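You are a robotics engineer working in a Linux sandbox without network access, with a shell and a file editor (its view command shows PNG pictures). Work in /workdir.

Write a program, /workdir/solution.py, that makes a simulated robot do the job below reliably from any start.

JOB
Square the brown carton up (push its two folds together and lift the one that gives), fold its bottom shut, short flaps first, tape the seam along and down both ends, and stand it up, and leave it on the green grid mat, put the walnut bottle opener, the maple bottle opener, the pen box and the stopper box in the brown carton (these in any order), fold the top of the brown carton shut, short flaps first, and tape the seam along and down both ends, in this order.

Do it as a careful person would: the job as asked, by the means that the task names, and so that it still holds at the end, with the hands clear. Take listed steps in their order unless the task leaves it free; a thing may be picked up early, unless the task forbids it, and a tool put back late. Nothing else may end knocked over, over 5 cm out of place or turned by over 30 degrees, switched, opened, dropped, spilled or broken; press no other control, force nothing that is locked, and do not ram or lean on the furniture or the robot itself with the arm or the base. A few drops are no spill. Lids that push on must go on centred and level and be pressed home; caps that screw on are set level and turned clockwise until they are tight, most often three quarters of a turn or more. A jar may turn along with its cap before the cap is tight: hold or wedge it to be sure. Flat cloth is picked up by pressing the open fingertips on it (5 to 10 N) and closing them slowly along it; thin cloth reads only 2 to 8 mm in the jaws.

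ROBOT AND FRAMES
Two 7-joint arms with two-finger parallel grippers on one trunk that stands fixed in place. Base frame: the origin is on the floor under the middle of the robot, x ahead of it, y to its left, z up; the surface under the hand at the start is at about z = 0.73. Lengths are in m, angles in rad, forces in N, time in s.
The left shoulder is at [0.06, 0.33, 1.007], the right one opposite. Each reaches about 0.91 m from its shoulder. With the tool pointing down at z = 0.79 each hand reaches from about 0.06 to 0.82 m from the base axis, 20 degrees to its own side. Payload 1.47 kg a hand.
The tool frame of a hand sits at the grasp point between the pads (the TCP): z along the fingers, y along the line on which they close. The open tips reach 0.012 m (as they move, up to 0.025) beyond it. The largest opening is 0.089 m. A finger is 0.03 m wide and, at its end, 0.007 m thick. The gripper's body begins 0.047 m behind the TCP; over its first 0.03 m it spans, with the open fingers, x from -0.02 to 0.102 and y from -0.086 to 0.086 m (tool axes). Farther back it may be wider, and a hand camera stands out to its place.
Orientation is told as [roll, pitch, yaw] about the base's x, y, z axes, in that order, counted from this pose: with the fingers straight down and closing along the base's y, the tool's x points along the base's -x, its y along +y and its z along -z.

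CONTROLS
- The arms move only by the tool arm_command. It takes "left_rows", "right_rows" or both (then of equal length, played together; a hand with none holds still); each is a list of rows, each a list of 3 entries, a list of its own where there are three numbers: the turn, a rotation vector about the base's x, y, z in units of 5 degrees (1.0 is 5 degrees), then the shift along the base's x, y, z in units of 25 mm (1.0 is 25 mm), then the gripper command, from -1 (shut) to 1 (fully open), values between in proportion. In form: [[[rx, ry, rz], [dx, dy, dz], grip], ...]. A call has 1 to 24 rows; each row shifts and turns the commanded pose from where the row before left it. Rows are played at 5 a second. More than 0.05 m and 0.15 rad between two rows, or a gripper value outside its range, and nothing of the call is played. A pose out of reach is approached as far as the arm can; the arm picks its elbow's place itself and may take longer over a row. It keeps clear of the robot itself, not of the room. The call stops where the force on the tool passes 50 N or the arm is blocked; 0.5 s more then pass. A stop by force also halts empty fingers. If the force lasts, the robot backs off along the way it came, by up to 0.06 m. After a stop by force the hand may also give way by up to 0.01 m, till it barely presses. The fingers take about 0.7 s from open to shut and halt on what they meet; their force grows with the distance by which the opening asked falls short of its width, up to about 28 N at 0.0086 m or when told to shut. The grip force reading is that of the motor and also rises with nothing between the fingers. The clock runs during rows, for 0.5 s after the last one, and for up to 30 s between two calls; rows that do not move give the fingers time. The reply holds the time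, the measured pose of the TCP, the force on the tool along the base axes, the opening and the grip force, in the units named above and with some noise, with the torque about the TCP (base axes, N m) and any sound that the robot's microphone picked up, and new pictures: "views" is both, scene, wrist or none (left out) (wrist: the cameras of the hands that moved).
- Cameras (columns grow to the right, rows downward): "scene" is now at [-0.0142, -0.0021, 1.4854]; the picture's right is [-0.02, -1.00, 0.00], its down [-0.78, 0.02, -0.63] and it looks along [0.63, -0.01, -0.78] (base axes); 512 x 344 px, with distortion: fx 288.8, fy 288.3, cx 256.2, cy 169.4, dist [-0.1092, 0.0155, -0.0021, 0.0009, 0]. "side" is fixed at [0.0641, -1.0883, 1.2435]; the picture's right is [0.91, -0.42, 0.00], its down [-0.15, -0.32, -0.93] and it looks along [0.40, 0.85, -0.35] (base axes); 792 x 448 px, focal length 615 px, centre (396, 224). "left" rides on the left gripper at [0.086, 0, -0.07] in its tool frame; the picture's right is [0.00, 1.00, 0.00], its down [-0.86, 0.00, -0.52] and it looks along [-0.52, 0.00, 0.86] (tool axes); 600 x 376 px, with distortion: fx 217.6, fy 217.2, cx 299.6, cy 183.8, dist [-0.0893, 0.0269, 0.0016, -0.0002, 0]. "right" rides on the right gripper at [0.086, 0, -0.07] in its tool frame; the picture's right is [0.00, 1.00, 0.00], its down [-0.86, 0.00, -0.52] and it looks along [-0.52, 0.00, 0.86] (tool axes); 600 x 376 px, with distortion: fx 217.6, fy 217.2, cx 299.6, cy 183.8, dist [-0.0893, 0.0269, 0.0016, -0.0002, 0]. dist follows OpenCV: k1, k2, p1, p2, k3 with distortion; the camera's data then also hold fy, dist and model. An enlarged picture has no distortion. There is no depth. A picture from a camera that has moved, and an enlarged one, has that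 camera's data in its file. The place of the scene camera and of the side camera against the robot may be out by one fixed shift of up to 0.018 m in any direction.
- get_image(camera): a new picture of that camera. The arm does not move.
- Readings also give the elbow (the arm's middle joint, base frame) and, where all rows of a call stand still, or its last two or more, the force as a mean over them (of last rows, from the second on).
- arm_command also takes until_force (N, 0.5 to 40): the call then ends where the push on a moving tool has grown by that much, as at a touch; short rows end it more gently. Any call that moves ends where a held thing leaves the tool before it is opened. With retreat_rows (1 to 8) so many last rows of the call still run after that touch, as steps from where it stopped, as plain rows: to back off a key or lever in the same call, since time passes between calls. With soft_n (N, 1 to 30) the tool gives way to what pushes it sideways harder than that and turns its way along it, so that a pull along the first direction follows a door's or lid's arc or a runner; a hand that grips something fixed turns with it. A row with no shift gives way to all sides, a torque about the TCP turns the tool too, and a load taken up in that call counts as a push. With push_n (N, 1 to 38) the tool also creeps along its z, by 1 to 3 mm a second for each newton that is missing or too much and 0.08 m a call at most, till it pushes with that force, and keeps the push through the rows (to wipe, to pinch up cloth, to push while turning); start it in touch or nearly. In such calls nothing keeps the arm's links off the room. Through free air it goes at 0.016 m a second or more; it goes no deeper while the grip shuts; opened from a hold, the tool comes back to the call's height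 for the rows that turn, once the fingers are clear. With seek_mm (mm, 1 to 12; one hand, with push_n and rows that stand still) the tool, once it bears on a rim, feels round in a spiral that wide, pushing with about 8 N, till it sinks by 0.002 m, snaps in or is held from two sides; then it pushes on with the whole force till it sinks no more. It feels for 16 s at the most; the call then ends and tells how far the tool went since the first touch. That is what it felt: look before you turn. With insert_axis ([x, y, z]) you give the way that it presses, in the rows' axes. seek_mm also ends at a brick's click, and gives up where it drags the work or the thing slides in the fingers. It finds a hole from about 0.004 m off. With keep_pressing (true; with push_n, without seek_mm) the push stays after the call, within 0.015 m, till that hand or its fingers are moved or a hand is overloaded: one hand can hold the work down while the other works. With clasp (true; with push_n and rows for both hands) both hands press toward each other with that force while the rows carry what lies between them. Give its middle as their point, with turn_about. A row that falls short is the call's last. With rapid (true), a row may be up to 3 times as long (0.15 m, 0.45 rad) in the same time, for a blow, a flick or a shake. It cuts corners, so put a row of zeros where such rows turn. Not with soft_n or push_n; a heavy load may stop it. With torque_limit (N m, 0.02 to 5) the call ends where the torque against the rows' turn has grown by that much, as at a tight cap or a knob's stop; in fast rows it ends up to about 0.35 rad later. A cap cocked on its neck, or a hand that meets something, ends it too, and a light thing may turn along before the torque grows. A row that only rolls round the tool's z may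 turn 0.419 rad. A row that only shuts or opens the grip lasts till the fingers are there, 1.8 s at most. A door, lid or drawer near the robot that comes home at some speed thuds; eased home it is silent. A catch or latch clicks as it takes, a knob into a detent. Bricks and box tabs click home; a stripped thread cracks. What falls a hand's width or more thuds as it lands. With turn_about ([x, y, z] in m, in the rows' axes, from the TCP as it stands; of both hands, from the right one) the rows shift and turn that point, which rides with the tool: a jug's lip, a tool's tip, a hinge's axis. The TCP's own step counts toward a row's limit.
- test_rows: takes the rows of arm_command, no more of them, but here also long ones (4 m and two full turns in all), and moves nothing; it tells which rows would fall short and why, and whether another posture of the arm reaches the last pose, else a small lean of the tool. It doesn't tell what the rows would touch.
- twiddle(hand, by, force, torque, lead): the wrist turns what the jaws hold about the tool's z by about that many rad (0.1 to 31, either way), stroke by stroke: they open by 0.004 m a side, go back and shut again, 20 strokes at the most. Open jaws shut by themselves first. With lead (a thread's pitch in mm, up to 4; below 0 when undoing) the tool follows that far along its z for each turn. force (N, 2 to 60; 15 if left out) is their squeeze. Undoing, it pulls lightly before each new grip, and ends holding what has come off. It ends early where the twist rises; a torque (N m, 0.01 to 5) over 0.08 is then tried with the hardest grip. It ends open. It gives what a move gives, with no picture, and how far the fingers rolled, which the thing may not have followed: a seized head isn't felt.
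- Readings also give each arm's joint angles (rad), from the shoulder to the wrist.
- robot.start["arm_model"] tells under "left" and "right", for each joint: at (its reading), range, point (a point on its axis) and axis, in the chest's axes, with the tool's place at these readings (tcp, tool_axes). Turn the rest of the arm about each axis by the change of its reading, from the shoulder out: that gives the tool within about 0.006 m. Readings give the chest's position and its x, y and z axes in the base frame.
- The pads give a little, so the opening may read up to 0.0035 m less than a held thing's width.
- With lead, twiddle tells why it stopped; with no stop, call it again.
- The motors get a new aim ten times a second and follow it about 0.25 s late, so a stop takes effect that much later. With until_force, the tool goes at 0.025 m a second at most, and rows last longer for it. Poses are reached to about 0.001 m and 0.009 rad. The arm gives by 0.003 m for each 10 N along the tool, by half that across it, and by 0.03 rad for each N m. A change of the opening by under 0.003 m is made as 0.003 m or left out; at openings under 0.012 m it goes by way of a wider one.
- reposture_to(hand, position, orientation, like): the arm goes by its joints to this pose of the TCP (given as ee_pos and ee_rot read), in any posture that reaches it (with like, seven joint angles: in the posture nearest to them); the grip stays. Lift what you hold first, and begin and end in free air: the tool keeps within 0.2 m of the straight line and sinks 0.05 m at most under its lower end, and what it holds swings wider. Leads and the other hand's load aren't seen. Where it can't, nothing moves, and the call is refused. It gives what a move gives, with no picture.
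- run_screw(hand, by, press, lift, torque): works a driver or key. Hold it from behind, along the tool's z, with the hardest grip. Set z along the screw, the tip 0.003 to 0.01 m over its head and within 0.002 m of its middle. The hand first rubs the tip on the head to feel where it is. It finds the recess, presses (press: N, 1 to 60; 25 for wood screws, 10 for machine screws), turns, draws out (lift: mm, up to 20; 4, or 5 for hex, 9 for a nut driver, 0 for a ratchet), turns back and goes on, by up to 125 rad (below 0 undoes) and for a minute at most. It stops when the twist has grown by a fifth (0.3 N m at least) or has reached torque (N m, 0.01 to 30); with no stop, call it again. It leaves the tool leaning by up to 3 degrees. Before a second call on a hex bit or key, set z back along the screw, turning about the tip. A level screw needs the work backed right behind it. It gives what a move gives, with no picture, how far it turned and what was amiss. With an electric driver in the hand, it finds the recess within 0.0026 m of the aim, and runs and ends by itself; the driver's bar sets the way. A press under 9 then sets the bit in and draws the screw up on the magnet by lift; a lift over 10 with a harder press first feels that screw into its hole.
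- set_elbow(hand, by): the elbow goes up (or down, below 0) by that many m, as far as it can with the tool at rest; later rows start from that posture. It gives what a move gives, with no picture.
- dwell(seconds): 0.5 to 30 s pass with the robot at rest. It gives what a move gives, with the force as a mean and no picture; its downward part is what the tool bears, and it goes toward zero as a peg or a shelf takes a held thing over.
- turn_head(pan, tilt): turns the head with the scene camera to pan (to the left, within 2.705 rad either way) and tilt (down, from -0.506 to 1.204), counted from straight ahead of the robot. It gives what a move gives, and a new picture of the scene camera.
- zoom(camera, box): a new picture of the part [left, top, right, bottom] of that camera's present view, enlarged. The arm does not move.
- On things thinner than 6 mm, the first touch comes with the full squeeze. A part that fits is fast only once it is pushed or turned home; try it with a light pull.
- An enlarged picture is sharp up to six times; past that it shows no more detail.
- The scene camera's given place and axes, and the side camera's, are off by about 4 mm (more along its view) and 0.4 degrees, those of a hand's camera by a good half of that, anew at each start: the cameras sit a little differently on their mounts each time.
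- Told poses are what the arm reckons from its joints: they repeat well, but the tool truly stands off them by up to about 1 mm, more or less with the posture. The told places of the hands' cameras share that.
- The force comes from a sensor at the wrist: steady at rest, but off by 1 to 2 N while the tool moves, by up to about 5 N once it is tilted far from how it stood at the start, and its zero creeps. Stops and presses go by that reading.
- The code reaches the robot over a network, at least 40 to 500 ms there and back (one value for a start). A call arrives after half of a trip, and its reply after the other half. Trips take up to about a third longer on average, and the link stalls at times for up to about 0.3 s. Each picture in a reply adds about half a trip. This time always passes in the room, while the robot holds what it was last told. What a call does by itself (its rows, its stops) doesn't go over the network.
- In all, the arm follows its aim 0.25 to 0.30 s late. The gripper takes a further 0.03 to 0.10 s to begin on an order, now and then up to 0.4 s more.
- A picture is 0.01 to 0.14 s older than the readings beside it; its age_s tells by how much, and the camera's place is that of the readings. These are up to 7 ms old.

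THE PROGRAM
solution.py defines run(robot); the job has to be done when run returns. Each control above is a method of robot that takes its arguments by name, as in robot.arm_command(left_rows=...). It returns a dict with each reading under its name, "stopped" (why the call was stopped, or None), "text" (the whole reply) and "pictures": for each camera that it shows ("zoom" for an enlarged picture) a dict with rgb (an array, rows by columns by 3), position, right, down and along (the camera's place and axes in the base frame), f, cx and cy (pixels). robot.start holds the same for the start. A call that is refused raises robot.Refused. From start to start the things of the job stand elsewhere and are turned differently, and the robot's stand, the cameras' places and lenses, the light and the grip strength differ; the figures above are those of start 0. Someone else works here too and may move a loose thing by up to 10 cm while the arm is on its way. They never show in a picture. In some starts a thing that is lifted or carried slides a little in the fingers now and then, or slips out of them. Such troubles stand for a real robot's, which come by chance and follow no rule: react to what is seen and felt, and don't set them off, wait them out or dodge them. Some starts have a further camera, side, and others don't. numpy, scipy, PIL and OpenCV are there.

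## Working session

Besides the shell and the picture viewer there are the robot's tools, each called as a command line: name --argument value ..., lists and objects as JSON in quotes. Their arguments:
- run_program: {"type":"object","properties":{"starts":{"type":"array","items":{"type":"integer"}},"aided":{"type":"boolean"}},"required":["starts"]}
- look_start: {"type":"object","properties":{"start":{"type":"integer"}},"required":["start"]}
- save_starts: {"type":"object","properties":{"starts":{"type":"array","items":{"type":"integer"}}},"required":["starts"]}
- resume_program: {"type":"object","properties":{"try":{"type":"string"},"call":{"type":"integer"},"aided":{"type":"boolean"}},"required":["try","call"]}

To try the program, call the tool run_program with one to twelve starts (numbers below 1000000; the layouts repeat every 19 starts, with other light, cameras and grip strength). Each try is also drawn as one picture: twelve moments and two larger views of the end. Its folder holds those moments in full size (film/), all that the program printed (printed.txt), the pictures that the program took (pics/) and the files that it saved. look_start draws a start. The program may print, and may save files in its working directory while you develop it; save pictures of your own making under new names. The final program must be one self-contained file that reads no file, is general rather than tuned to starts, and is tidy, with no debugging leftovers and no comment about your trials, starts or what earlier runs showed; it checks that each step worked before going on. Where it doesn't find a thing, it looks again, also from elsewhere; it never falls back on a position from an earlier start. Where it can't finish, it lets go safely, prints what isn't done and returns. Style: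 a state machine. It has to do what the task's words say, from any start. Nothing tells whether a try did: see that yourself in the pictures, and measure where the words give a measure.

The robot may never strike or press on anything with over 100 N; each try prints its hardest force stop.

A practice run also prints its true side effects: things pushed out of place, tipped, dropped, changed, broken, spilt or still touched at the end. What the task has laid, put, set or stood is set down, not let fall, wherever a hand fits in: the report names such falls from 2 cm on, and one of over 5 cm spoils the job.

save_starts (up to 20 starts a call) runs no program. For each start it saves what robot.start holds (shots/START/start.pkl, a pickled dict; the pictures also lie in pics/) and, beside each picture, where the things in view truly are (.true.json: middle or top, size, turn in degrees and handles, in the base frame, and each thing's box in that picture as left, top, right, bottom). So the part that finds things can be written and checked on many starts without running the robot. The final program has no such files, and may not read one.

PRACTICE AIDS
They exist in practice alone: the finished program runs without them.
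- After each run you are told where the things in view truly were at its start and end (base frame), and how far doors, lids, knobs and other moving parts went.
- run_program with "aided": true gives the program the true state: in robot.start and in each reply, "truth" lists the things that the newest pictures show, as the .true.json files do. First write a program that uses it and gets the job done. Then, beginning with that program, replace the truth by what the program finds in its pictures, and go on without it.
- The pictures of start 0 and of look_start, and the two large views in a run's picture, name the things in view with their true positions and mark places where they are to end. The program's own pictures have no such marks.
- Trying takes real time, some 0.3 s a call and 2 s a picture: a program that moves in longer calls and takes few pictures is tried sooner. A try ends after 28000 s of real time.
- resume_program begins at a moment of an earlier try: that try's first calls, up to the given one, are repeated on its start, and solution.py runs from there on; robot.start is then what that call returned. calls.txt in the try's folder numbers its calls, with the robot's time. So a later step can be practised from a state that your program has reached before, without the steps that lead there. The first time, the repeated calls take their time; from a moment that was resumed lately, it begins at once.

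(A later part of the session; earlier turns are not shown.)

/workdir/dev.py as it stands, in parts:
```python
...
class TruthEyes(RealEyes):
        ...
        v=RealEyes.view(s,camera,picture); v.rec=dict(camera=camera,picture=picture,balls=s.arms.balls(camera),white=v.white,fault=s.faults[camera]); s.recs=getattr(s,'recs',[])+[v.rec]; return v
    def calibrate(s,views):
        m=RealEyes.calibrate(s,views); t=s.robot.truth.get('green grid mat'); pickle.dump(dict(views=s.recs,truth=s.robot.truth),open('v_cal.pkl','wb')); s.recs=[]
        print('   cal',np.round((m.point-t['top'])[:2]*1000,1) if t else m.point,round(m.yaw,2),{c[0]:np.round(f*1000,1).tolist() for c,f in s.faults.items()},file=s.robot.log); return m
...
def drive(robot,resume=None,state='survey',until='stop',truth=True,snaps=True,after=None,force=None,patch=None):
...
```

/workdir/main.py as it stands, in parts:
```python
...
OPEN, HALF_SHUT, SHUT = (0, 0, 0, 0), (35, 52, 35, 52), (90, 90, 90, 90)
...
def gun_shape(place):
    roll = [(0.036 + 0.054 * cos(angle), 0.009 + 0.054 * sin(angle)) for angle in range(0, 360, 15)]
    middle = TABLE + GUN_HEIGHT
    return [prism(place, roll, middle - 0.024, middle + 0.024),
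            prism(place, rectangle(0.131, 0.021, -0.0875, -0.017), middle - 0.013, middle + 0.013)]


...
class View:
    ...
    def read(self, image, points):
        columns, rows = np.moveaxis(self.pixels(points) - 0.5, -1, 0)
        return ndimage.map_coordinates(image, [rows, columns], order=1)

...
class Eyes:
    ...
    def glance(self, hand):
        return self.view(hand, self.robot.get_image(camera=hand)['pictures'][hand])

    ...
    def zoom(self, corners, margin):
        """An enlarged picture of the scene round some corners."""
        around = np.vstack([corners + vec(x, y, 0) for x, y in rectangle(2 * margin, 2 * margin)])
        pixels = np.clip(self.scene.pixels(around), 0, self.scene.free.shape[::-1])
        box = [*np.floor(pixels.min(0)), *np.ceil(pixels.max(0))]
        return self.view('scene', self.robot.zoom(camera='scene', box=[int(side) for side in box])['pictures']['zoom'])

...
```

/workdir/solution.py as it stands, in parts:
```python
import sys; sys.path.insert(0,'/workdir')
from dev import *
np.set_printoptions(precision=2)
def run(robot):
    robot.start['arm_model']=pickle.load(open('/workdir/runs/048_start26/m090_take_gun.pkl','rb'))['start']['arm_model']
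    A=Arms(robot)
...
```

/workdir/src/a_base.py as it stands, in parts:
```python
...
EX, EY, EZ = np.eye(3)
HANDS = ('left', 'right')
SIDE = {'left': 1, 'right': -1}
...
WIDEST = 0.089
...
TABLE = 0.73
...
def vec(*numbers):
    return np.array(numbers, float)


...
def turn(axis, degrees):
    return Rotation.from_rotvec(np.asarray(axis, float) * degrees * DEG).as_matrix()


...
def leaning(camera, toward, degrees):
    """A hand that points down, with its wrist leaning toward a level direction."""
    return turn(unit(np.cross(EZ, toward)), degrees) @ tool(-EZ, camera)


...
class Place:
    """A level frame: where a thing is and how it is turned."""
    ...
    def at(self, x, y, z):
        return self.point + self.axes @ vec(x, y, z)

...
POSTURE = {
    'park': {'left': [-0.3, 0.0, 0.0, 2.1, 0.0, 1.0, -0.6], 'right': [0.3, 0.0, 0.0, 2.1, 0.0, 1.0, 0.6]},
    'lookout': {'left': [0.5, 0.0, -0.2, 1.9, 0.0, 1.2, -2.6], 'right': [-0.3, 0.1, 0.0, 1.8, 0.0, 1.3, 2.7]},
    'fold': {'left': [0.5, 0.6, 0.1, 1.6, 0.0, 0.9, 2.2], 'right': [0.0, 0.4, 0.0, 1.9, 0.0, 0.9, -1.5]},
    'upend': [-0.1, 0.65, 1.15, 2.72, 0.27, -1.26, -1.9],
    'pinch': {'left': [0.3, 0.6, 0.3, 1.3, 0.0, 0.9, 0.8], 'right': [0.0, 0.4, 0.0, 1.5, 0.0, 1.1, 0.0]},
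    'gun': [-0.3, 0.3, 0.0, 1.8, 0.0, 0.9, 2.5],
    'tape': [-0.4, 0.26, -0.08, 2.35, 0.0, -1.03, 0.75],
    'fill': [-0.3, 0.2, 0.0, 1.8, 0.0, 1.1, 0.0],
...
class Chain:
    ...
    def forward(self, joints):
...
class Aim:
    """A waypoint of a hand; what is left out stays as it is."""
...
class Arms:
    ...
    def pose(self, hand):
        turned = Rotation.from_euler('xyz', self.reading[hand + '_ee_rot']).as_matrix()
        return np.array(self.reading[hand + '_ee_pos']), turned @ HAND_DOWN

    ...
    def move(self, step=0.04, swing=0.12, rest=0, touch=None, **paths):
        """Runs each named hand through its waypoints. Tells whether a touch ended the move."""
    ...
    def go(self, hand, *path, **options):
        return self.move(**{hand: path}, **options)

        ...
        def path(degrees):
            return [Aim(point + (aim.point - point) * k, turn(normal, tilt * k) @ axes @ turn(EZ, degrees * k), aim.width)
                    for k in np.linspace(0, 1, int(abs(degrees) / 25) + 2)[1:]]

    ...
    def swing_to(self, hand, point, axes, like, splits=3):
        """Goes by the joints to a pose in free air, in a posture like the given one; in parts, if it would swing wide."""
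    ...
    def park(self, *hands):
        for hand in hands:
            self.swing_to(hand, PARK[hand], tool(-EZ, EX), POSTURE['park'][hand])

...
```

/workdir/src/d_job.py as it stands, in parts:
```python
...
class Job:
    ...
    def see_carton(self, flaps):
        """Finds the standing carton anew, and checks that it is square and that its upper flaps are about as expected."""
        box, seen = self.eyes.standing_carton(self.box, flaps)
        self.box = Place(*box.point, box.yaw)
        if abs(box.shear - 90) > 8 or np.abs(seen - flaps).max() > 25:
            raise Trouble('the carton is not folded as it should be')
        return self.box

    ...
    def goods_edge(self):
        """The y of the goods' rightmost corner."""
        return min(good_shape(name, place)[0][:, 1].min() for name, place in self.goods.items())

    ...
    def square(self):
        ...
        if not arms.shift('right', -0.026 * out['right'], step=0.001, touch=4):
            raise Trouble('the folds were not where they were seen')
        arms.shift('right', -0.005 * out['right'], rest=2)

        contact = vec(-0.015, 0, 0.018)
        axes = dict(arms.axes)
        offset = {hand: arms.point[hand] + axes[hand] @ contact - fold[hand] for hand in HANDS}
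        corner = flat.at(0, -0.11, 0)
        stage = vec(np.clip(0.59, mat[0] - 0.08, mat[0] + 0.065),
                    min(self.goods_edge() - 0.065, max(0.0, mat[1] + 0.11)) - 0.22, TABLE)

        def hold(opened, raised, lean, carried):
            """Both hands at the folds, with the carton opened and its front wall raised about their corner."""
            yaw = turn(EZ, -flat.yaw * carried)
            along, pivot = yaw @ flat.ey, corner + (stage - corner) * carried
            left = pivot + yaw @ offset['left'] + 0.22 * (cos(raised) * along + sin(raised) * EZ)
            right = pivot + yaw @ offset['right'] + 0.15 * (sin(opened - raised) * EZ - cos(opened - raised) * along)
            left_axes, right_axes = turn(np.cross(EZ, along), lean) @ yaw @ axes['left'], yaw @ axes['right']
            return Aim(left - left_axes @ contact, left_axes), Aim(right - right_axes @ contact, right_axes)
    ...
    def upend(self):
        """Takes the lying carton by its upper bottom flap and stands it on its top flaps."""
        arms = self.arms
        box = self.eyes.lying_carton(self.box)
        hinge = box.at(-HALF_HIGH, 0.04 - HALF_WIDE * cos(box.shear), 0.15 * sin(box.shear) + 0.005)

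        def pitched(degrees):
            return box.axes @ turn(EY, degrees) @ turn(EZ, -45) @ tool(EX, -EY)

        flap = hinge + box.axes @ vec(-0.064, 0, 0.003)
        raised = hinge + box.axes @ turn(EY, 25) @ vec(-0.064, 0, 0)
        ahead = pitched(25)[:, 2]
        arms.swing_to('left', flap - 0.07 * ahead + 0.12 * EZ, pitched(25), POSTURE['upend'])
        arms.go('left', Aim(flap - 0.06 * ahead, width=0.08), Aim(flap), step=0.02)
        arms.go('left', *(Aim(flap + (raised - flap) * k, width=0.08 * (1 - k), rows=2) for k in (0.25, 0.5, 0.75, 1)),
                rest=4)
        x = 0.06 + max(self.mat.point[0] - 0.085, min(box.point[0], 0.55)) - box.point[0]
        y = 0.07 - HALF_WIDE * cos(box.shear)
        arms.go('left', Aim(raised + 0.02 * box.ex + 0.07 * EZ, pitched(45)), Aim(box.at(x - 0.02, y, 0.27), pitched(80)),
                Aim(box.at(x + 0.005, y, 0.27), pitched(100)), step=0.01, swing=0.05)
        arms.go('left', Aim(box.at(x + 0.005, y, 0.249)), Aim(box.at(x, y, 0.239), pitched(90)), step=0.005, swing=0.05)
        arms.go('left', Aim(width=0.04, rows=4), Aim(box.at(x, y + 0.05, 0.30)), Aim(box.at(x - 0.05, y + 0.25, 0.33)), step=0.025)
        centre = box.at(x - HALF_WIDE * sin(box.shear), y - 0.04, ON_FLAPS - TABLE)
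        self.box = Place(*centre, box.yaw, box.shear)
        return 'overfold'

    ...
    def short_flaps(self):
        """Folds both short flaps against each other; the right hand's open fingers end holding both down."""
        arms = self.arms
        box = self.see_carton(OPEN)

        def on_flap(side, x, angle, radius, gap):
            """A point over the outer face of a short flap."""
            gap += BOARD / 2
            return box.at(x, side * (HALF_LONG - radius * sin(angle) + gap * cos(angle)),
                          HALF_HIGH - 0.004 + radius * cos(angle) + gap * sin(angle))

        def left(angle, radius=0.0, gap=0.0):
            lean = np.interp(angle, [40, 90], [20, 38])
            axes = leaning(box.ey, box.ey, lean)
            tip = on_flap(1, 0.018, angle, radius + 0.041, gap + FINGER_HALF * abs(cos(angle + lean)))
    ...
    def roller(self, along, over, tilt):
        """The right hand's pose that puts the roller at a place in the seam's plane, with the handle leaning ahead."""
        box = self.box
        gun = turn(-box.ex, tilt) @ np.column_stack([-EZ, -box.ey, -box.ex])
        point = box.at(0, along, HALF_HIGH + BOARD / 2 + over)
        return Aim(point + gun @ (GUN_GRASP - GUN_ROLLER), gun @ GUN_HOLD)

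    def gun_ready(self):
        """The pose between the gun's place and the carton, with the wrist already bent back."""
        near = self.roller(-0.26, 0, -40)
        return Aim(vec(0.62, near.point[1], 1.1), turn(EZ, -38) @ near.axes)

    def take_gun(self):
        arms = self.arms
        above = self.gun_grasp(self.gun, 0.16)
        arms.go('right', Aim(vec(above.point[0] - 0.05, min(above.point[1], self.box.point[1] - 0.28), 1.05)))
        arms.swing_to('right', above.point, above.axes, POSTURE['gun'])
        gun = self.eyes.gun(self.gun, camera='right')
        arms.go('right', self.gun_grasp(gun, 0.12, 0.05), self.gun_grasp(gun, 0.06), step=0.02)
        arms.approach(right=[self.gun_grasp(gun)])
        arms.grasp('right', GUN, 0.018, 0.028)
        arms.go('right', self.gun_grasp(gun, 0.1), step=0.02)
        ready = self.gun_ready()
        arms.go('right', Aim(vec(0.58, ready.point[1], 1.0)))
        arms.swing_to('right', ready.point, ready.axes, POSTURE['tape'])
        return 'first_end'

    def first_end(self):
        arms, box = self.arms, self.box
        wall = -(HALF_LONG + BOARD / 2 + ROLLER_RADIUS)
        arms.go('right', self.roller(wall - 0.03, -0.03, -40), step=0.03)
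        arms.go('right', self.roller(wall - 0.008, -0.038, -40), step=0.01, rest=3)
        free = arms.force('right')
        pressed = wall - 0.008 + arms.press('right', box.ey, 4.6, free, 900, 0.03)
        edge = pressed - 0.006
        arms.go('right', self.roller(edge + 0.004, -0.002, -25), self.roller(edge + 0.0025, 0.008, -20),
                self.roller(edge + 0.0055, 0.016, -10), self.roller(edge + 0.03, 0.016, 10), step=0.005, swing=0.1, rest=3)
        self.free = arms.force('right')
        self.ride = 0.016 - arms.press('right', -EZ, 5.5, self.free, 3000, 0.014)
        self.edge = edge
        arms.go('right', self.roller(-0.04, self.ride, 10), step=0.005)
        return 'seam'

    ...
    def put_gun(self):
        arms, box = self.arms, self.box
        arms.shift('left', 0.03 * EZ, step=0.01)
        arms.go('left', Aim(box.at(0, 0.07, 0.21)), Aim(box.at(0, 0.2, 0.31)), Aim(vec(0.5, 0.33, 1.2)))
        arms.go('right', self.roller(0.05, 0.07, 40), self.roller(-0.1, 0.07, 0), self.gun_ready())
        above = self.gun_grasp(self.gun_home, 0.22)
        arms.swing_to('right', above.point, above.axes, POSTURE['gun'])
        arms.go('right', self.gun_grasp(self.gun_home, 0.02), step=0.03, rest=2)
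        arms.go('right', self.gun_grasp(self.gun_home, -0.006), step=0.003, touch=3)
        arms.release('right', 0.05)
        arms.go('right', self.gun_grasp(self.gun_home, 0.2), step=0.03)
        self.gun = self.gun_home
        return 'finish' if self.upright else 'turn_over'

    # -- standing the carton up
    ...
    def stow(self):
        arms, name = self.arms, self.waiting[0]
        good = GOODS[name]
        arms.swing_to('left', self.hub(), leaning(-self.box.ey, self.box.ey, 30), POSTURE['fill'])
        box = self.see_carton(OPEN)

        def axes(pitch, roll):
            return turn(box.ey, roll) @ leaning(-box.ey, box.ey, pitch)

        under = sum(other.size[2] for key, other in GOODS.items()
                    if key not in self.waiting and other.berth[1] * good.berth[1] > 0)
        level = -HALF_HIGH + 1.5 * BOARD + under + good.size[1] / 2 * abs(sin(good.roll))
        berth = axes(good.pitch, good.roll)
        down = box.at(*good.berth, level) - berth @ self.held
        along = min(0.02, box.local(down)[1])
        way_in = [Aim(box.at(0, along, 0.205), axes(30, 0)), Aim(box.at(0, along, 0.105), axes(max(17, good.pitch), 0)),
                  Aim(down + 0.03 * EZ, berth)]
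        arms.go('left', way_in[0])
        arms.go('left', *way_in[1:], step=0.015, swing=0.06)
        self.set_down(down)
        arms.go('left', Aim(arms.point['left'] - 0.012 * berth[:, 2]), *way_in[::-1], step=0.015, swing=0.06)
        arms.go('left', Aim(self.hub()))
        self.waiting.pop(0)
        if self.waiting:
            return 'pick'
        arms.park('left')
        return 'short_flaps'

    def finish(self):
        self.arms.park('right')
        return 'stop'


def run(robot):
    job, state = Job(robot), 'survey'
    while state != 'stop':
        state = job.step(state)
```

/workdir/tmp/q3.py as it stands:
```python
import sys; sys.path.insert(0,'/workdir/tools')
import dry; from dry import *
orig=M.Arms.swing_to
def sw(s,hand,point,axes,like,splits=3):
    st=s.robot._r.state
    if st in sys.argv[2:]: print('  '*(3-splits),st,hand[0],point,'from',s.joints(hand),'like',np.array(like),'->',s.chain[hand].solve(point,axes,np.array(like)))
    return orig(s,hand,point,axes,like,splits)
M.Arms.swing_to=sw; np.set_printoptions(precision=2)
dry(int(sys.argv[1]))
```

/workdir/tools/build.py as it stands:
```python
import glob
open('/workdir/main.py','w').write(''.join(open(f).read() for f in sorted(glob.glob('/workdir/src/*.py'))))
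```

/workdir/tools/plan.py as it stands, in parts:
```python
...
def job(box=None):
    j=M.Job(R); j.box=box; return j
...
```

```bash
cd /workdir && python3 - <<'E'
p='src/d_job.py'; s=open(p).read()
def rep(a,b):
    global s
    assert s.count(a)==1,(s.count(a),a); s=s.replace(a,b)
rep("""        stage = vec(np.clip(0.59, mat[0] - 0.08, mat[0] + 0.065),
                    min(self.goods_edge() - 0.065, max(0.0, mat[1] + 0.11)) - 0.22, TABLE)
""","""        left_end = min(self.goods_edge() - 0.065, max(0.0, mat[1] + 0.11))
        stage = vec(np.clip(0.57 + 0.4 * left_end, mat[0] - 0.08, mat[0] + 0.09), left_end - 0.22, TABLE)
""")
rep("""        arms.swing_to('left', flap - 0.07 * ahead + 0.12 * EZ, pitched(25), POSTURE['upend'])
        arms.go('left', Aim(flap - 0.06 * ahead, width=0.08), Aim(flap), step=0.02)
""","""        arms.swing_to('left', vec(0.52, flap[1] + 0.03, 1.02), pitched(25), POSTURE['upend'])
        arms.go('left', Aim(flap - 0.07 * ahead + 0.07 * EZ, width=0.08), Aim(flap - 0.06 * ahead), Aim(flap), step=0.02)
""")
rep("""        near = self.roller(-0.26, 0, -40)
        return Aim(vec(0.62, near.point[1], 1.1), turn(EZ, -38) @ near.axes)
""","""        return Aim(*self.arms.chain['right'].forward(np.array(POSTURE['tape']))[:2])
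""")
rep("""        arms.go('right', Aim(vec(0.58, ready.point[1], 1.0)))
        arms.swing_to('right', ready.point, ready.axes, POSTURE['tape'])
""","""        arms.go('right', Aim(vec(0.6, -0.55, 1.0)))
        arms.swing_to('right', ready.point, ready.axes, POSTURE['tape'])
""")
rep("""        arms.go('right', self.roller(wall - 0.03, -0.03, -40), step=0.03)
""","""        arms.go('right', self.roller(wall - 0.08, 0, -40), self.roller(wall - 0.03, -0.03, -40), step=0.03)
        self.eyes.peek('gun', ['right'], gun_shape(Place(*arms.point['right'], 0)))  # DEV
""")
rep("self.roller(-0.1, 0.07, 0), self.gun_ready())","self.roller(-0.1, 0.07, 0), self.roller(-0.24, 0.04, -30), self.gun_ready())")
rep("""        return 'finish' if self.upright else 'turn_over'
""","""        return 'check_tape'

    def check_tape(self):
        arms, box = self.arms, self.box
        for hand in HANDS:
            out = SIDE[hand] * box.ey
            arms.swing_to(hand, box.at(0, SIDE[hand] * 0.21, 0.19), leaning(out, out, 25), POSTURE['fold'][hand])
        arms.move(**{hand: [Aim(box.at(0, SIDE[hand] * 0.18, 0.1), width=WIDEST)] for hand in HANDS})
        self.eyes.peek('tape', HANDS)  # DEV
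        arms.move(**{hand: [Aim(box.at(0, SIDE[hand] * 0.25, 0.19))] for hand in HANDS})
        return 'finish' if self.upright else 'turn_over'
""")
rep("""        box = self.see_carton(OPEN)

        def axes(pitch, roll):""","""        box = self.see_carton(OPEN)
        self.eyes.peek('held', ['left'])  # DEV

        def axes(pitch, roll):""")
rep("""        arms.go('left', Aim(arms.point['left'] - 0.012 * berth[:, 2]), *way_in[::-1], step=0.015, swing=0.06)
""","""        arms.go('left', Aim(arms.point['left'] - 0.012 * berth[:, 2]), *way_in[::-1], step=0.015, swing=0.06)
        self.eyes.peek('inside', ['left'])  # DEV
""")
rep("self.arms.park('right')\n        return 'stop'","self.arms.park(*HANDS)\n        return 'stop'")
open(p,'w').write(s)
p='src/a_base.py'; s=open(p).read()
rep("[-0.4, 0.26, -0.08, 2.35, 0.0, -1.03, 0.75]","[-0.2, 0.3, -0.2, 2.15, 0.05, -0.7, 0.8]")
rep("'upend': [-0.1, 0.65, 1.15, 2.72, 0.27, -1.26, -1.9]","'upend': [-0.2, 0.5, 1.2, 2.4, 0.3, -0.8, -1.8]")
open(p,'w').write(s)
p='dev.py'; s=open(p).read()
rep("    def calibrate(s,views):","""    def peek(s,name,hands,shape=None):
        s.recs=[]
        for h in hands: s.glance(h)
        if shape is not None: s.zoom(np.vstack(shape)*(1,1,0)+(0,0,s.arms.point['right'][2]-0.05),0.08)
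        pickle.dump(dict(name=name,views=s.recs,truth=s.robot.truth,box=s.robot.job.box,pose={h:s.arms.pose(h) for h in HANDS},reading={k:v for k,v in s.arms.reading.items() if k!='pictures'}),open(f'p{s.robot.n:03d}_{name}.pkl','wb')); s.recs=[]
    def calibrate(s,views):""")
open(p,'w').write(s)
open('solution.py','w').write("import sys; sys.path.insert(0,'/workdir')\nfrom dev import *\ndef run(robot):\n    drive(robot,snaps=False)\n")
E
python3 tools/build.py; python3 tools/dry.py; python3 tmp/q3.py 10 upend check_tape
```

```text
0 [ 0.55 -0.15] 39 [] 
1 [ 0.55 -0.15] 39 [] 
2 [ 0.596 -0.192] 42 ['drag', 'fetch sto'] square:944 lreach -0.003; square:949 lreach 0.006; square:977 lreach -0.008; upend:1004 lreach 0.003; upend:1006 lreach 0.005; last_end:1170 lreach 0.006; put_gun:1191 lreach 0.004; picksto:1311 lreach 0.005; picksto:1312 lreach 0.005; picksto:1316 lreach 0.005
3 [ 0.55 -0.15] 42 ['drag'] 
4 [ 0.55 -0.1 ] 41 [] 
5 [ 0.55 -0.15] 39 [] 
6 [ 0.55 -0.15] 42 ['fetch sto'] 
7 [ 0.596 -0.15 ] 40 ['drag'] 
8 [ 0.55 -0.15] 40 [] 
9 [ 0.55  -0.179] 40 ['drag'] 
10 [ 0.528 -0.1  ] 42 ['drag'] 
11 [ 0.55 -0.1 ] 42 [] picksto:1304 lreach 0.005
12 [ 0.55 -0.17] 43 ['fetch sto'] 
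13 [ 0.55 -0.15] 41 ['fetch sto'] square:944 rSTALL 0.000
14 [ 0.55 -0.15] 40 ['drag'] 
15 [ 0.55 -0.15] 41 ['fetch sto'] 
16 [ 0.55 -0.15] 43 ['drag', 'fetch sto'] pickpen:1304 lreach 0.006
17 [ 0.55  -0.165] 39 [] square:944 rSTALL 0.000
18 [ 0.596 -0.15 ] 41 ['fetch pen'] 
 upend l [ 0.52 -0.03  1.02] from [-0.11 -0.03  0.15  1.95  0.45  1.23  1.47] like [-0.2  0.5  1.2  2.4  0.3 -0.8 -1.8] -> [-0.63  0.48  1.33  2.5  -0.01 -0.71 -1.74]
   upend l [0.57 0.11 1.04] from [-0.11 -0.03  0.15  1.95  0.45  1.23  1.47] like [-0.4  -0.18  0.8   2.27  0.22  0.34 -0.14] -> [-0.4  -0.18  0.8   2.27  0.22  0.34 -0.14]
   upend l [ 0.52 -0.03  1.02] from [-0.4  -0.18  0.8   2.27  0.22  0.34 -0.14] like [-0.63  0.48  1.33  2.5  -0.01 -0.71 -1.74] -> [-0.63  0.48  1.33  2.5  -0.01 -0.71 -1.74]
     upend l [0.56 0.03 1.05] from [-0.4  -0.18  0.8   2.27  0.22  0.34 -0.14] like [-0.54 -0.1   1.1   2.42  0.1  -0.24 -0.94] -> [-0.54 -0.1   1.1   2.42  0.1  -0.24 -0.94]
     upend l [ 0.52 -0.03  1.02] from [-0.54 -0.1   1.1   2.42  0.1  -0.24 -0.94] like [-0.63  0.48  1.33  2.5  -0.01 -0.71 -1.74] -> [-0.63  0.48  1.33  2.5  -0.01 -0.71 -1.74]
 check_tape l [0.47 0.1  1.04] from [ 0.12 -0.27 -0.17  1.73  0.11  1.43 -0.57] like [0.5 0.6 0.1 1.6 0.  0.9 2.2] -> [ 0.23 -0.23  0.11  2.16  0.46  1.    1.97]
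 check_tape r [ 0.58 -0.3   1.04] from [-0.3  -0.22  0.15  2.28  0.04  1.08  2.88] like [ 0.   0.4  0.   1.9  0.   0.9 -1.5] -> [ 0.16  0.29 -0.36  1.5   0.49  1.58  1.07]
 check_tape l [0.47 0.1  0.97] from [-0.66 -0.3   0.44  1.72  0.33  1.48 -0.74] like [0.5 0.6 0.1 1.6 0.  0.9 2.2] -> [ 0.22 -0.16  0.15  2.3   0.53  0.8   1.87]
 check_tape r [ 0.58 -0.3   0.97] from [-0.3  -0.22  0.15  2.28  0.04  1.08  2.88] like [ 0.   0.4  0.   1.9  0.   0.9 -1.5] -> [ 0.18  0.31 -0.36  1.67  0.51  1.4   0.99]
10 [ 0.53 -0.1 ] 42 ['drag'] 
```

```bash
cd /workdir && for n in 0 7 13; do python3 tmp/q3.py $n square overfold turn_over| grep -v '^    '; done; sed -i "s/'right': \[0.0, 0.4, 0.0, 1.9, 0.0, 0.9, -1.5\]/'right': [0.0, 0.5, -0.2, 1.8, 0.1, 1.1, 1.4]/" src/a_base.py; python3 tools/build.py; python3 tools/dry.py 0 7 13 17
```

```text
 square l [0.49 0.01 0.9 ] from [-0.42 -0.4  -0.11  1.99 -0.04  1.55 -0.52] like [0.5 0.6 0.1 1.6 0.  0.9 2.2] -> [ 0.6   0.27  0.04  1.9  -0.01  0.97  2.59]
 square r [ 0.63 -0.37  0.9 ] from [ 0.04 -0.39 -0.54  1.92 -0.2   1.56 -0.46] like [ 0.   0.4  0.   1.9  0.   0.9 -1.5] -> [ 0.3   0.44 -0.44  1.7   0.21  1.05  1.  ]
 square r [ 0.36 -0.56  1.12] from [ 0.47  0.13 -0.62  1.66  0.08  1.38  1.41] like [0.3 0.  0.  2.1 0.  1.  0.6] -> [ 0.04 -0.39 -0.54  1.92 -0.2   1.56 -0.46]
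 overfold l [ 0.54 -0.01  1.04] from [-0.9   0.14  0.96  1.85  0.71  1.25 -1.76] like [0.3 0.6 0.3 1.3 0.  0.9 0.8] -> [ 0.23  0.19  0.43  1.69 -0.13  1.02  0.18]
 overfold r [ 0.54 -0.23  1.04] from [ 0.04 -0.39 -0.54  1.92 -0.2   1.56 -0.46] like [0.  0.4 0.  1.5 0.  1.1 0. ] -> [ 0.23 -0.1   0.05  2.   -0.21  1.06  0.88]
 turn_over l [0.5  0.04 0.95] from [ 0.25 -0.18  0.12  2.11  0.45  0.99  1.99] like [ 0.6  0.3 -0.3  2.3  1.9  1.1 -2.5] -> [ 0.63  0.03 -0.34  2.38  1.72  0.93 -2.35]
 turn_over r [ 0.6  -0.34  0.95] from [-0.01  0.51 -0.41  1.19  0.54  1.75  0.94] like [-0.6  0.9  0.4  1.4  0.6  1.5 -2.2] -> [-0.69  0.84  0.46  1.26  0.64  1.78 -2.17]
 turn_over l [0.36 0.52 1.12] from [ 0.55 -0.07 -0.08  2.11  0.67  0.77  1.89] like [-0.3  0.   0.   2.1  0.   1.  -0.6] -> [-0.42 -0.4  -0.11  1.99 -0.04  1.55 -0.52]
 turn_over r [ 0.36 -0.56  1.12] from [-0.42  0.42  0.25  1.39  0.46  1.63  1.09] like [0.3 0.  0.  2.1 0.  1.  0.6] -> [ 0.04 -0.39 -0.54  1.92 -0.2   1.56 -0.46]
0 [ 0.55 -0.15] 39 [] 
 square l [0.62 0.02 0.9 ] from [-0.42 -0.4  -0.11  1.99 -0.04  1.55 -0.52] like [0.5 0.6 0.1 1.6 0.  0.9 2.2] -> [ 0.5   0.65  0.02  1.31 -0.01  1.17  2.37]
 square r [ 0.73 -0.38  0.9 ] from [ 0.04 -0.39 -0.54  1.92 -0.2   1.56 -0.46] like [ 0.   0.4  0.   1.9  0.   0.9 -1.5] -> [ 0.18  0.86 -0.46  1.04  0.35  1.31  1.06]
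 square r [ 0.36 -0.56  1.12] from [ 0.59  0.15 -0.75  1.65  0.1   1.38  1.4 ] like [0.3 0.  0.  2.1 0.  1.  0.6] -> [ 0.04 -0.39 -0.54  1.92 -0.2   1.56 -0.46]
 overfold l [ 0.55 -0.01  1.04] from [-0.91  0.16  0.98  1.84  0.69  1.25 -1.75] like [0.3 0.6 0.3 1.3 0.  0.9 0.8] -> [ 0.23  0.2   0.43  1.69 -0.13  1.02  0.17]
 overfold r [ 0.55 -0.23  1.04] from [ 0.04 -0.39 -0.54  1.92 -0.2   1.56 -0.46] like [0.  0.4 0.  1.5 0.  1.1 0. ] -> [ 0.23 -0.09  0.04  1.99 -0.21  1.07  0.89]
 turn_over l [0.53 0.04 0.95] from [ 0.22 -0.09  0.13  2.02  0.44  1.    1.98] like [ 0.6  0.3 -0.3  2.3  1.9  1.1 -2.5] -> [ 0.61  0.11 -0.35  2.29  1.7   0.97 -2.32]
 turn_over r [ 0.63 -0.34  0.95] from [-0.06  0.64 -0.39  0.97  0.59  1.82  0.98] like [-0.6  0.9  0.4  1.4  0.6  1.5 -2.2] -> [-0.63  0.96  0.47  1.06  0.63  1.82 -2.1 ]
 turn_over l [0.36 0.52 1.12] from [ 0.52  0.06 -0.1   1.95  0.68  0.82  1.86] like [-0.3  0.   0.   2.1  0.   1.  -0.6] -> [-0.42 -0.4  -0.11  1.99 -0.04  1.55 -0.52]
 turn_over r [ 0.36 -0.56  1.12] from [-0.33  0.61  0.18  1.09  0.47  1.72  1.15] like [0.3 0.  0.  2.1 0.  1.  0.6] -> [ 0.04 -0.39 -0.54  1.92 -0.2   1.56 -0.46]
7 [ 0.6  -0.15] 40 ['drag'] 
 square l [0.61 0.04 0.9 ] from [-0.42 -0.4  -0.11  1.99 -0.04  1.55 -0.52] like [0.5 0.6 0.1 1.6 0.  0.9 2.2] -> [ 0.38  0.58  0.13  1.43 -0.08  1.13  1.75]
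 square r [ 0.47 -0.34  0.9 ] from [ 0.04 -0.39 -0.54  1.92 -0.2   1.56 -0.46] like [ 0.   0.4  0.   1.9  0.   0.9 -1.5] -> None
 square r [ 0.36 -0.56  1.12] from [-0.08  0.11 -0.01  1.65  0.    1.38  1.47] like [0.3 0.  0.  2.1 0.  1.  0.6] -> [ 0.04 -0.39 -0.54  1.92 -0.2   1.56 -0.46]
 overfold l [ 0.54 -0.01  1.04] from [-0.93  0.15  0.99  1.85  0.7   1.25 -1.76] like [0.3 0.6 0.3 1.3 0.  0.9 0.8] -> [ 0.23  0.19  0.43  1.7  -0.13  1.01  0.17]
 overfold r [ 0.54 -0.23  1.04] from [ 0.04 -0.39 -0.54  1.92 -0.2   1.56 -0.46] like [0.  0.4 0.  1.5 0.  1.1 0. ] -> [ 0.23 -0.1   0.05  2.   -0.21  1.07  0.89]
 turn_over l [0.5  0.04 0.95] from [ 0.25 -0.18  0.12  2.11  0.45  0.99  1.99] like [ 0.6  0.3 -0.3  2.3  1.9  1.1 -2.5] -> [ 0.63  0.03 -0.34  2.38  1.72  0.93 -2.35]
 turn_over r [ 0.6  -0.34  0.95] from [-0.01  0.51 -0.41  1.19  0.54  1.75  0.94] like [-0.6  0.9  0.4  1.4  0.6  1.5 -2.2] -> [-0.69  0.84  0.46  1.26  0.64  1.78 -2.17]
 turn_over l [0.36 0.52 1.12] from [ 0.55 -0.07 -0.08  2.11  0.67  0.77  1.89] like [-0.3  0.   0.   2.1  0.   1.  -0.6] -> [-0.42 -0.4  -0.11  1.99 -0.04  1.55 -0.52]
 turn_over r [ 0.36 -0.56  1.12] from [-0.42  0.42  0.25  1.39  0.46  1.63  1.09] like [0.3 0.  0.  2.1 0.  1.  0.6] -> [ 0.04 -0.39 -0.54  1.92 -0.2   1.56 -0.46]
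13 [ 0.55 -0.15] 41 ['fetch sto'] square:944 rSTALL 0.000
0 [ 0.55 -0.15] 39 [] 
7 [ 0.596 -0.15 ] 40 ['drag'] 
13 [ 0.55 -0.15] 41 ['fetch sto'] 
17 [ 0.55  -0.165] 39 [] 
```

run_program --starts '[29,32,35]' --aided true

```text
start 29: the program ran to its end; ended at 496 s after 248 calls; force stops 0; side effects: none; picture: runs/051_start29/film.png
truly, at the start (base frame, m): brown carton middle [0.488, 0.015, 0.732], turned -90.0 degrees; green grid mat top [0.488, -0.06, 0.73], turned -90.0 degrees; walnut bottle opener middle [0.431, 0.193, 0.741], turned 74.0 degrees; brown carton inside top [0.446, 0.015, 0.808], turned -90.0 degrees; maple bottle opener middle [0.408, 0.33, 0.741], turned 25.0 degrees; pen box middle [0.553, 0.255, 0.743], turned -180.0 degrees; stopper box middle [0.658, 0.238, 0.749], turned -25.0 degrees; brown carton back wall middle [0.488, -0.135, 0.741], turned to 178.0 degrees (shut 90.0, open 0.0); brown carton back top flap middle [0.574, -0.135, 0.741], turned to 0.0 degrees (shut 90.0, open 0.0); brown carton front top flap middle [0.574, 0.015, 0.732], turned to 0.0 degrees (shut 90.0, open 0.0); brown carton left wall middle [0.488, 0.05, 0.738], turned to 2.0 degrees (shut 90.0, open 0.0); brown carton left top flap middle [0.57, 0.05, 0.738], turned to 0.0 degrees (shut 90.0, open 0.0); brown carton back bottom flap middle [0.402, -0.135, 0.741], turned to 0.0 degrees (shut 90.0, open 0.0); brown carton front bottom flap middle [0.402, 0.015, 0.732], turned to 0.0 degrees (shut 90.0, open 0.0); brown carton left bottom flap middle [0.406, 0.05, 0.738], turned to 0.0 degrees (shut 90.0, open 0.0); carton leaflet middle [0.837, -0.08, 0.863], turned -90.0 degrees
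truly, at the end (base frame, m): brown carton middle [0.6, -0.076, 0.78], turned -74.0 degrees; green grid mat top [0.488, -0.06, 0.73], turned -90.0 degrees; walnut bottle opener middle [0.519, -0.141, 0.776], turned 11.0 degrees; brown carton inside top [0.526, -0.097, 0.738], turned -74.0 degrees; maple bottle opener middle [0.523, -0.141, 0.748], turned 17.0 degrees; pen box middle [0.553, 0.255, 0.743], turned -180.0 degrees; stopper box middle [0.542, -0.038, 0.756], turned -75.0 degrees; brown carton left top flap middle [0.495, 0.011, 0.862], turned to -1.0 degrees (shut 90.0, open 0.0); brown carton left wall middle [0.496, 0.011, 0.78], turned to 89.8 degrees (shut 90.0, open 0.0); brown carton left bottom flap middle [0.506, -0.026, 0.736], turned to 89.7 degrees (shut 90.0, open 0.0); brown carton front top flap middle [0.601, -0.076, 0.866], turned to -1.4 degrees (shut 90.0, open 0.0); brown carton front bottom flap middle [0.563, -0.086, 0.732], turned to 89.9 degrees (shut 90.0, open 0.0); red tape gun middle [0.513, -0.375, 0.759], turned 7.0 degrees; brown carton back top flap middle [0.451, -0.118, 0.866], turned to -1.4 degrees (shut 90.0, open 0.0)
truly, parts that move: brown carton back wall turns from 90 (shut) to 0 (open) degrees: 178 at the start, 45 to 178 on the way, 90.2 at the end; brown carton back top flap turns from 90 (shut) to 0 (open) degrees: 0 at the start, -1.4 to 1.9 on the way, -1.4 at the end; brown carton front top flap turns from 90 (shut) to 0 (open) degrees: 0 at the start, -1.4 to 1.4 on the way, -1.4 at the end; brown carton left wall turns from 90 (shut) to 0 (open) degrees: 2 at the start, 2 to 135 on the way, 89.8 at the end; brown carton left top flap turns from 90 (shut) to 0 (open) degrees: 0 at the start, -1.2 to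 0 on the way, -1 at the end; brown carton back bottom flap turns from 90 (shut) to 0 (open) degrees: 0 at the start, -14.7 to 90.3 on the way, 89.9 at the end; brown carton front bottom flap turns from 90 (shut) to 0 (open) degrees: 0 at the start, 0 to 90.3 on the way, 89.9 at the end; brown carton left bottom flap turns from 90 (shut) to 0 (open) degrees: 0 at the start, -0.3 to 90.6 on the way, 89.7 at the end
0:survey 18:make_room 28:make_room 29:square 49:upend 59:overfold 68:short_flaps 77:long_flaps 85:shut 89:take_gun 98:first_end 113:seam 117:last_end 122:down_end 129:put_gun 141:check_tape 147:turn_over 162:pick 169:stow 180:pick 187:stow 198:pick 205:stow 216:pick !! pick: the pen box was not found
221:review_goods 225:pick !! pick: the pen box was not found
230:review_goods 234:pick !! pick: the pen box was not found
239:review_goods 243:pick !! pick: the pen box was not found
real 469

start 32: the program ran to its end; ended at 15 s after 32 calls; force stops 0; side effects: none; picture: runs/051_start32/film.png
truly, at the start (base frame, m): brown carton middle [0.569, -0.078, 0.732], turned -110.0 degrees; green grid mat top [0.588, -0.11, 0.73], turned -90.0 degrees; walnut bottle opener middle [0.505, 0.165, 0.741], turned -121.0 degrees; brown carton inside top [0.529, -0.064, 0.808], turned -110.0 degrees; maple bottle opener middle [0.491, 0.307, 0.741], turned 119.0 degrees; pen box middle [0.669, 0.28, 0.743], turned -5.0 degrees; stopper box middle [0.789, 0.199, 0.749], turned 59.0 degrees; brown carton back bottom flap middle [0.436, -0.19, 0.741], turned to 0.0 degrees (shut 90.0, open 0.0); brown carton front bottom flap middle [0.488, -0.049, 0.732], turned to 0.0 degrees (shut 90.0, open 0.0); brown carton left bottom flap middle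 [0.503, -0.017, 0.738], turned to 0.0 degrees (shut 90.0, open 0.0); brown carton back wall middle [0.518, -0.219, 0.741], turned to 178.0 degrees (shut 90.0, open 0.0); brown carton left wall middle [0.581, -0.045, 0.738], turned to 2.0 degrees (shut 90.0, open 0.0); brown carton back top flap middle [0.599, -0.248, 0.741], turned to 0.0 degrees (shut 90.0, open 0.0); brown carton front top flap middle [0.65, -0.108, 0.732], turned to 0.0 degrees (shut 90.0, open 0.0); brown carton left top flap middle [0.658, -0.073, 0.738], turned to 0.0 degrees (shut 90.0, open 0.0)
truly, at the end (base frame, m): brown carton middle [0.569, -0.078, 0.732], turned -110.0 degrees; green grid mat top [0.588, -0.11, 0.73], turned -90.0 degrees; walnut bottle opener middle [0.505, 0.165, 0.741], turned -121.0 degrees; brown carton inside top [0.529, -0.064, 0.808], turned -110.0 degrees; maple bottle opener middle [0.491, 0.307, 0.741], turned 119.0 degrees; pen box middle [0.669, 0.28, 0.743], turned -5.0 degrees; stopper box middle [0.789, 0.199, 0.749], turned 59.0 degrees; brown carton back bottom flap middle [0.436, -0.19, 0.741], turned to 0.0 degrees (shut 90.0, open 0.0); brown carton front bottom flap middle [0.488, -0.049, 0.732], turned to 0.0 degrees (shut 90.0, open 0.0); brown carton left bottom flap middle [0.503, -0.017, 0.738], turned to 0.0 degrees (shut 90.0, open 0.0); brown carton back wall middle [0.518, -0.219, 0.741], turned to 178.0 degrees (shut 90.0, open 0.0); brown carton left wall middle [0.581, -0.045, 0.738], turned to 2.0 degrees (shut 90.0, open 0.0); brown carton back top flap middle [0.599, -0.248, 0.741], turned to 0.0 degrees (shut 90.0, open 0.0); brown carton front top flap middle [0.65, -0.108, 0.732], turned to 0.0 degrees (shut 90.0, open 0.0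); brown carton left top flap middle [0.658, -0.073, 0.738], turned to 0.0 degrees (shut 90.0, open 0.0)
truly, parts that move: brown carton back bottom flap turns from 90 (shut) to 0 (open) degrees: 0 at the start, 0 to 0 on the way, 0 at the end; brown carton front bottom flap turns from 90 (shut) to 0 (open) degrees: 0 at the start, 0 to 0 on the way, 0 at the end; brown carton left bottom flap turns from 90 (shut) to 0 (open) degrees: 0 at the start, 0 to 0 on the way, 0 at the end; brown carton back wall turns from 90 (shut) to 0 (open) degrees: 178 at the start, 178 to 178 on the way, 178 at the end; brown carton left wall turns from 90 (shut) to 0 (open) degrees: 2 at the start, 2 to 2 on the way, 2 at the end; brown carton back top flap turns from 90 (shut) to 0 (open) degrees: 0 at the start, 0 to 0 on the way, 0 at the end; brown carton front top flap turns from 90 (shut) to 0 (open) degrees: 0 at the start, 0 to 0 on the way, 0 at the end; brown carton left top flap turns from 90 (shut) to 0 (open) degrees: 0 at the start, 0 to 0 on the way, 0 at the end
0:survey !! survey: a change of posture was refused: it found no way there; nothing moved
8:survey !! survey: a change of posture was refused: it found no way there; nothing moved
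16:survey !! survey: a change of posture was refused: it found no way there; nothing moved
24:survey !! survey: a change of posture was refused: it found no way there; nothing moved
real 11

start 35: the program ran to its end; ended at 281 s after 112 calls; force stops 0; side effects: carton back bottom is still touched; carton front bottom is still touched; tape gun is still touched; picture: runs/051_start35/film.png
truly, at the start (base frame, m): brown carton middle [0.514, -0.198, 0.732], turned -82.0 degrees; green grid mat top [0.538, -0.16, 0.73], turned -90.0 degrees; walnut bottle opener middle [0.45, 0.081, 0.741], turned -125.0 degrees; brown carton inside top [0.472, -0.203, 0.808], turned -82.0 degrees; maple bottle opener middle [0.536, 0.315, 0.741], turned 5.0 degrees; pen box middle [0.73, 0.128, 0.743], turned -8.0 degrees; stopper box middle [0.844, 0.06, 0.749], turned 179.0 degrees; brown carton back top flap middle [0.619, -0.335, 0.741], turned to 0.0 degrees (shut 90.0, open 0.0); brown carton back wall middle [0.533, -0.346, 0.741], turned to 178.0 degrees (shut 90.0, open 0.0); brown carton right wall middle [0.538, -0.381, 0.734], turned to 2.0 degrees (shut 90.0, open 0.0); brown carton front top flap middle [0.599, -0.186, 0.732], turned to 0.0 degrees (shut 90.0, open 0.0); brown carton left top flap middle [0.591, -0.152, 0.738], turned to 0.0 degrees (shut 90.0, open 0.0); brown carton left wall middle [0.509, -0.163, 0.738], turned to 2.0 degrees (shut 90.0, open 0.0); brown carton back bottom flap middle [0.448, -0.357, 0.741], turned to 0.0 degrees (shut 90.0, open 0.0); brown carton right bottom flap middle [0.456, -0.392, 0.734], turned to -0.0 degrees (shut 90.0, open 0.0); brown carton front bottom flap middle [0.428, -0.209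, 0.732], turned to 0.0 degrees (shut 90.0, open 0.0)
truly, at the end (base frame, m): brown carton middle [0.481, -0.177, 0.854], turned -76.0 degrees; green grid mat top [0.538, -0.16, 0.73], turned -90.0 degrees; walnut bottle opener middle [0.45, 0.081, 0.741], turned -125.0 degrees; brown carton inside top [0.555, -0.158, 0.896], turned -76.0 degrees; maple bottle opener middle [0.536, 0.315, 0.741], turned 5.0 degrees; pen box middle [0.73, 0.128, 0.743], turned -8.0 degrees; stopper box middle [0.844, 0.06, 0.749], turned 179.0 degrees; brown carton left bottom flap middle [0.537, -0.086, 0.898], turned to 90.0 degrees (shut 90.0, open 0.0); brown carton left wall middle [0.528, -0.049, 0.854], turned to 89.9 degrees (shut 90.0, open 0.0); brown carton front bottom flap middle [0.518, -0.167, 0.902], turned to 90.3 degrees (shut 90.0, open 0.0); brown carton back bottom flap middle [0.593, -0.148, 0.902], turned to 90.3 degrees (shut 90.0, open 0.0); red tape gun middle [0.636, -0.381, 0.939], turned 58.0 degrees; brown carton back wall middle [0.63, -0.139, 0.854], turned to 90.1 degrees (shut 90.0, open 0.0); brown carton right bottom flap middle [0.573, -0.229, 0.898], turned to 90.0 degrees (shut 90.0, open 0.0); brown carton left top flap middle [0.527, -0.049, 0.771], turned to -1.2 degrees (shut 90.0, open 0.0); brown carton back top flap middle [0.629, -0.139, 0.768], turned to 1.7 degrees (shut 90.0, open 0.0)
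truly, parts that move: brown carton back top flap turns from 90 (shut) to 0 (open) degrees: 0 at the start, 0 to 2 on the way, 1.7 at the end; brown carton back wall turns from 90 (shut) to 0 (open) degrees: 178 at the start, 45 to 178 on the way, 90.1 at the end; brown carton right wall turns from 90 (shut) to 0 (open) degrees: 2 at the start, 2 to 135 on the way, 89.9 at the end; brown carton front top flap turns from 90 (shut) to 0 (open) degrees: 0 at the start, -0.7 to 1.1 on the way, -0.7 at the end; brown carton left top flap turns from 90 (shut) to 0 (open) degrees: 0 at the start, -1.4 to 0 on the way, -1.2 at the end; brown carton left wall turns from 90 (shut) to 0 (open) degrees: 2 at the start, 2 to 135 on the way, 89.9 at the end; brown carton back bottom flap turns from 90 (shut) to 0 (open) degrees: 0 at the start, -15.6 to 90.3 on the way, 90.3 at the end; brown carton right bottom flap turns from 90 (shut) to 0 (open) degrees: -0 at the start, -0.3 to 91.6 on the way, 90 at the end
0:survey 20:make_room 30:make_room 31:square 51:upend 61:overfold 69:short_flaps 78:long_flaps 86:shut 91:take_gun 100:first_end !! first_end: the right hand found nothing to press on
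real 258
```

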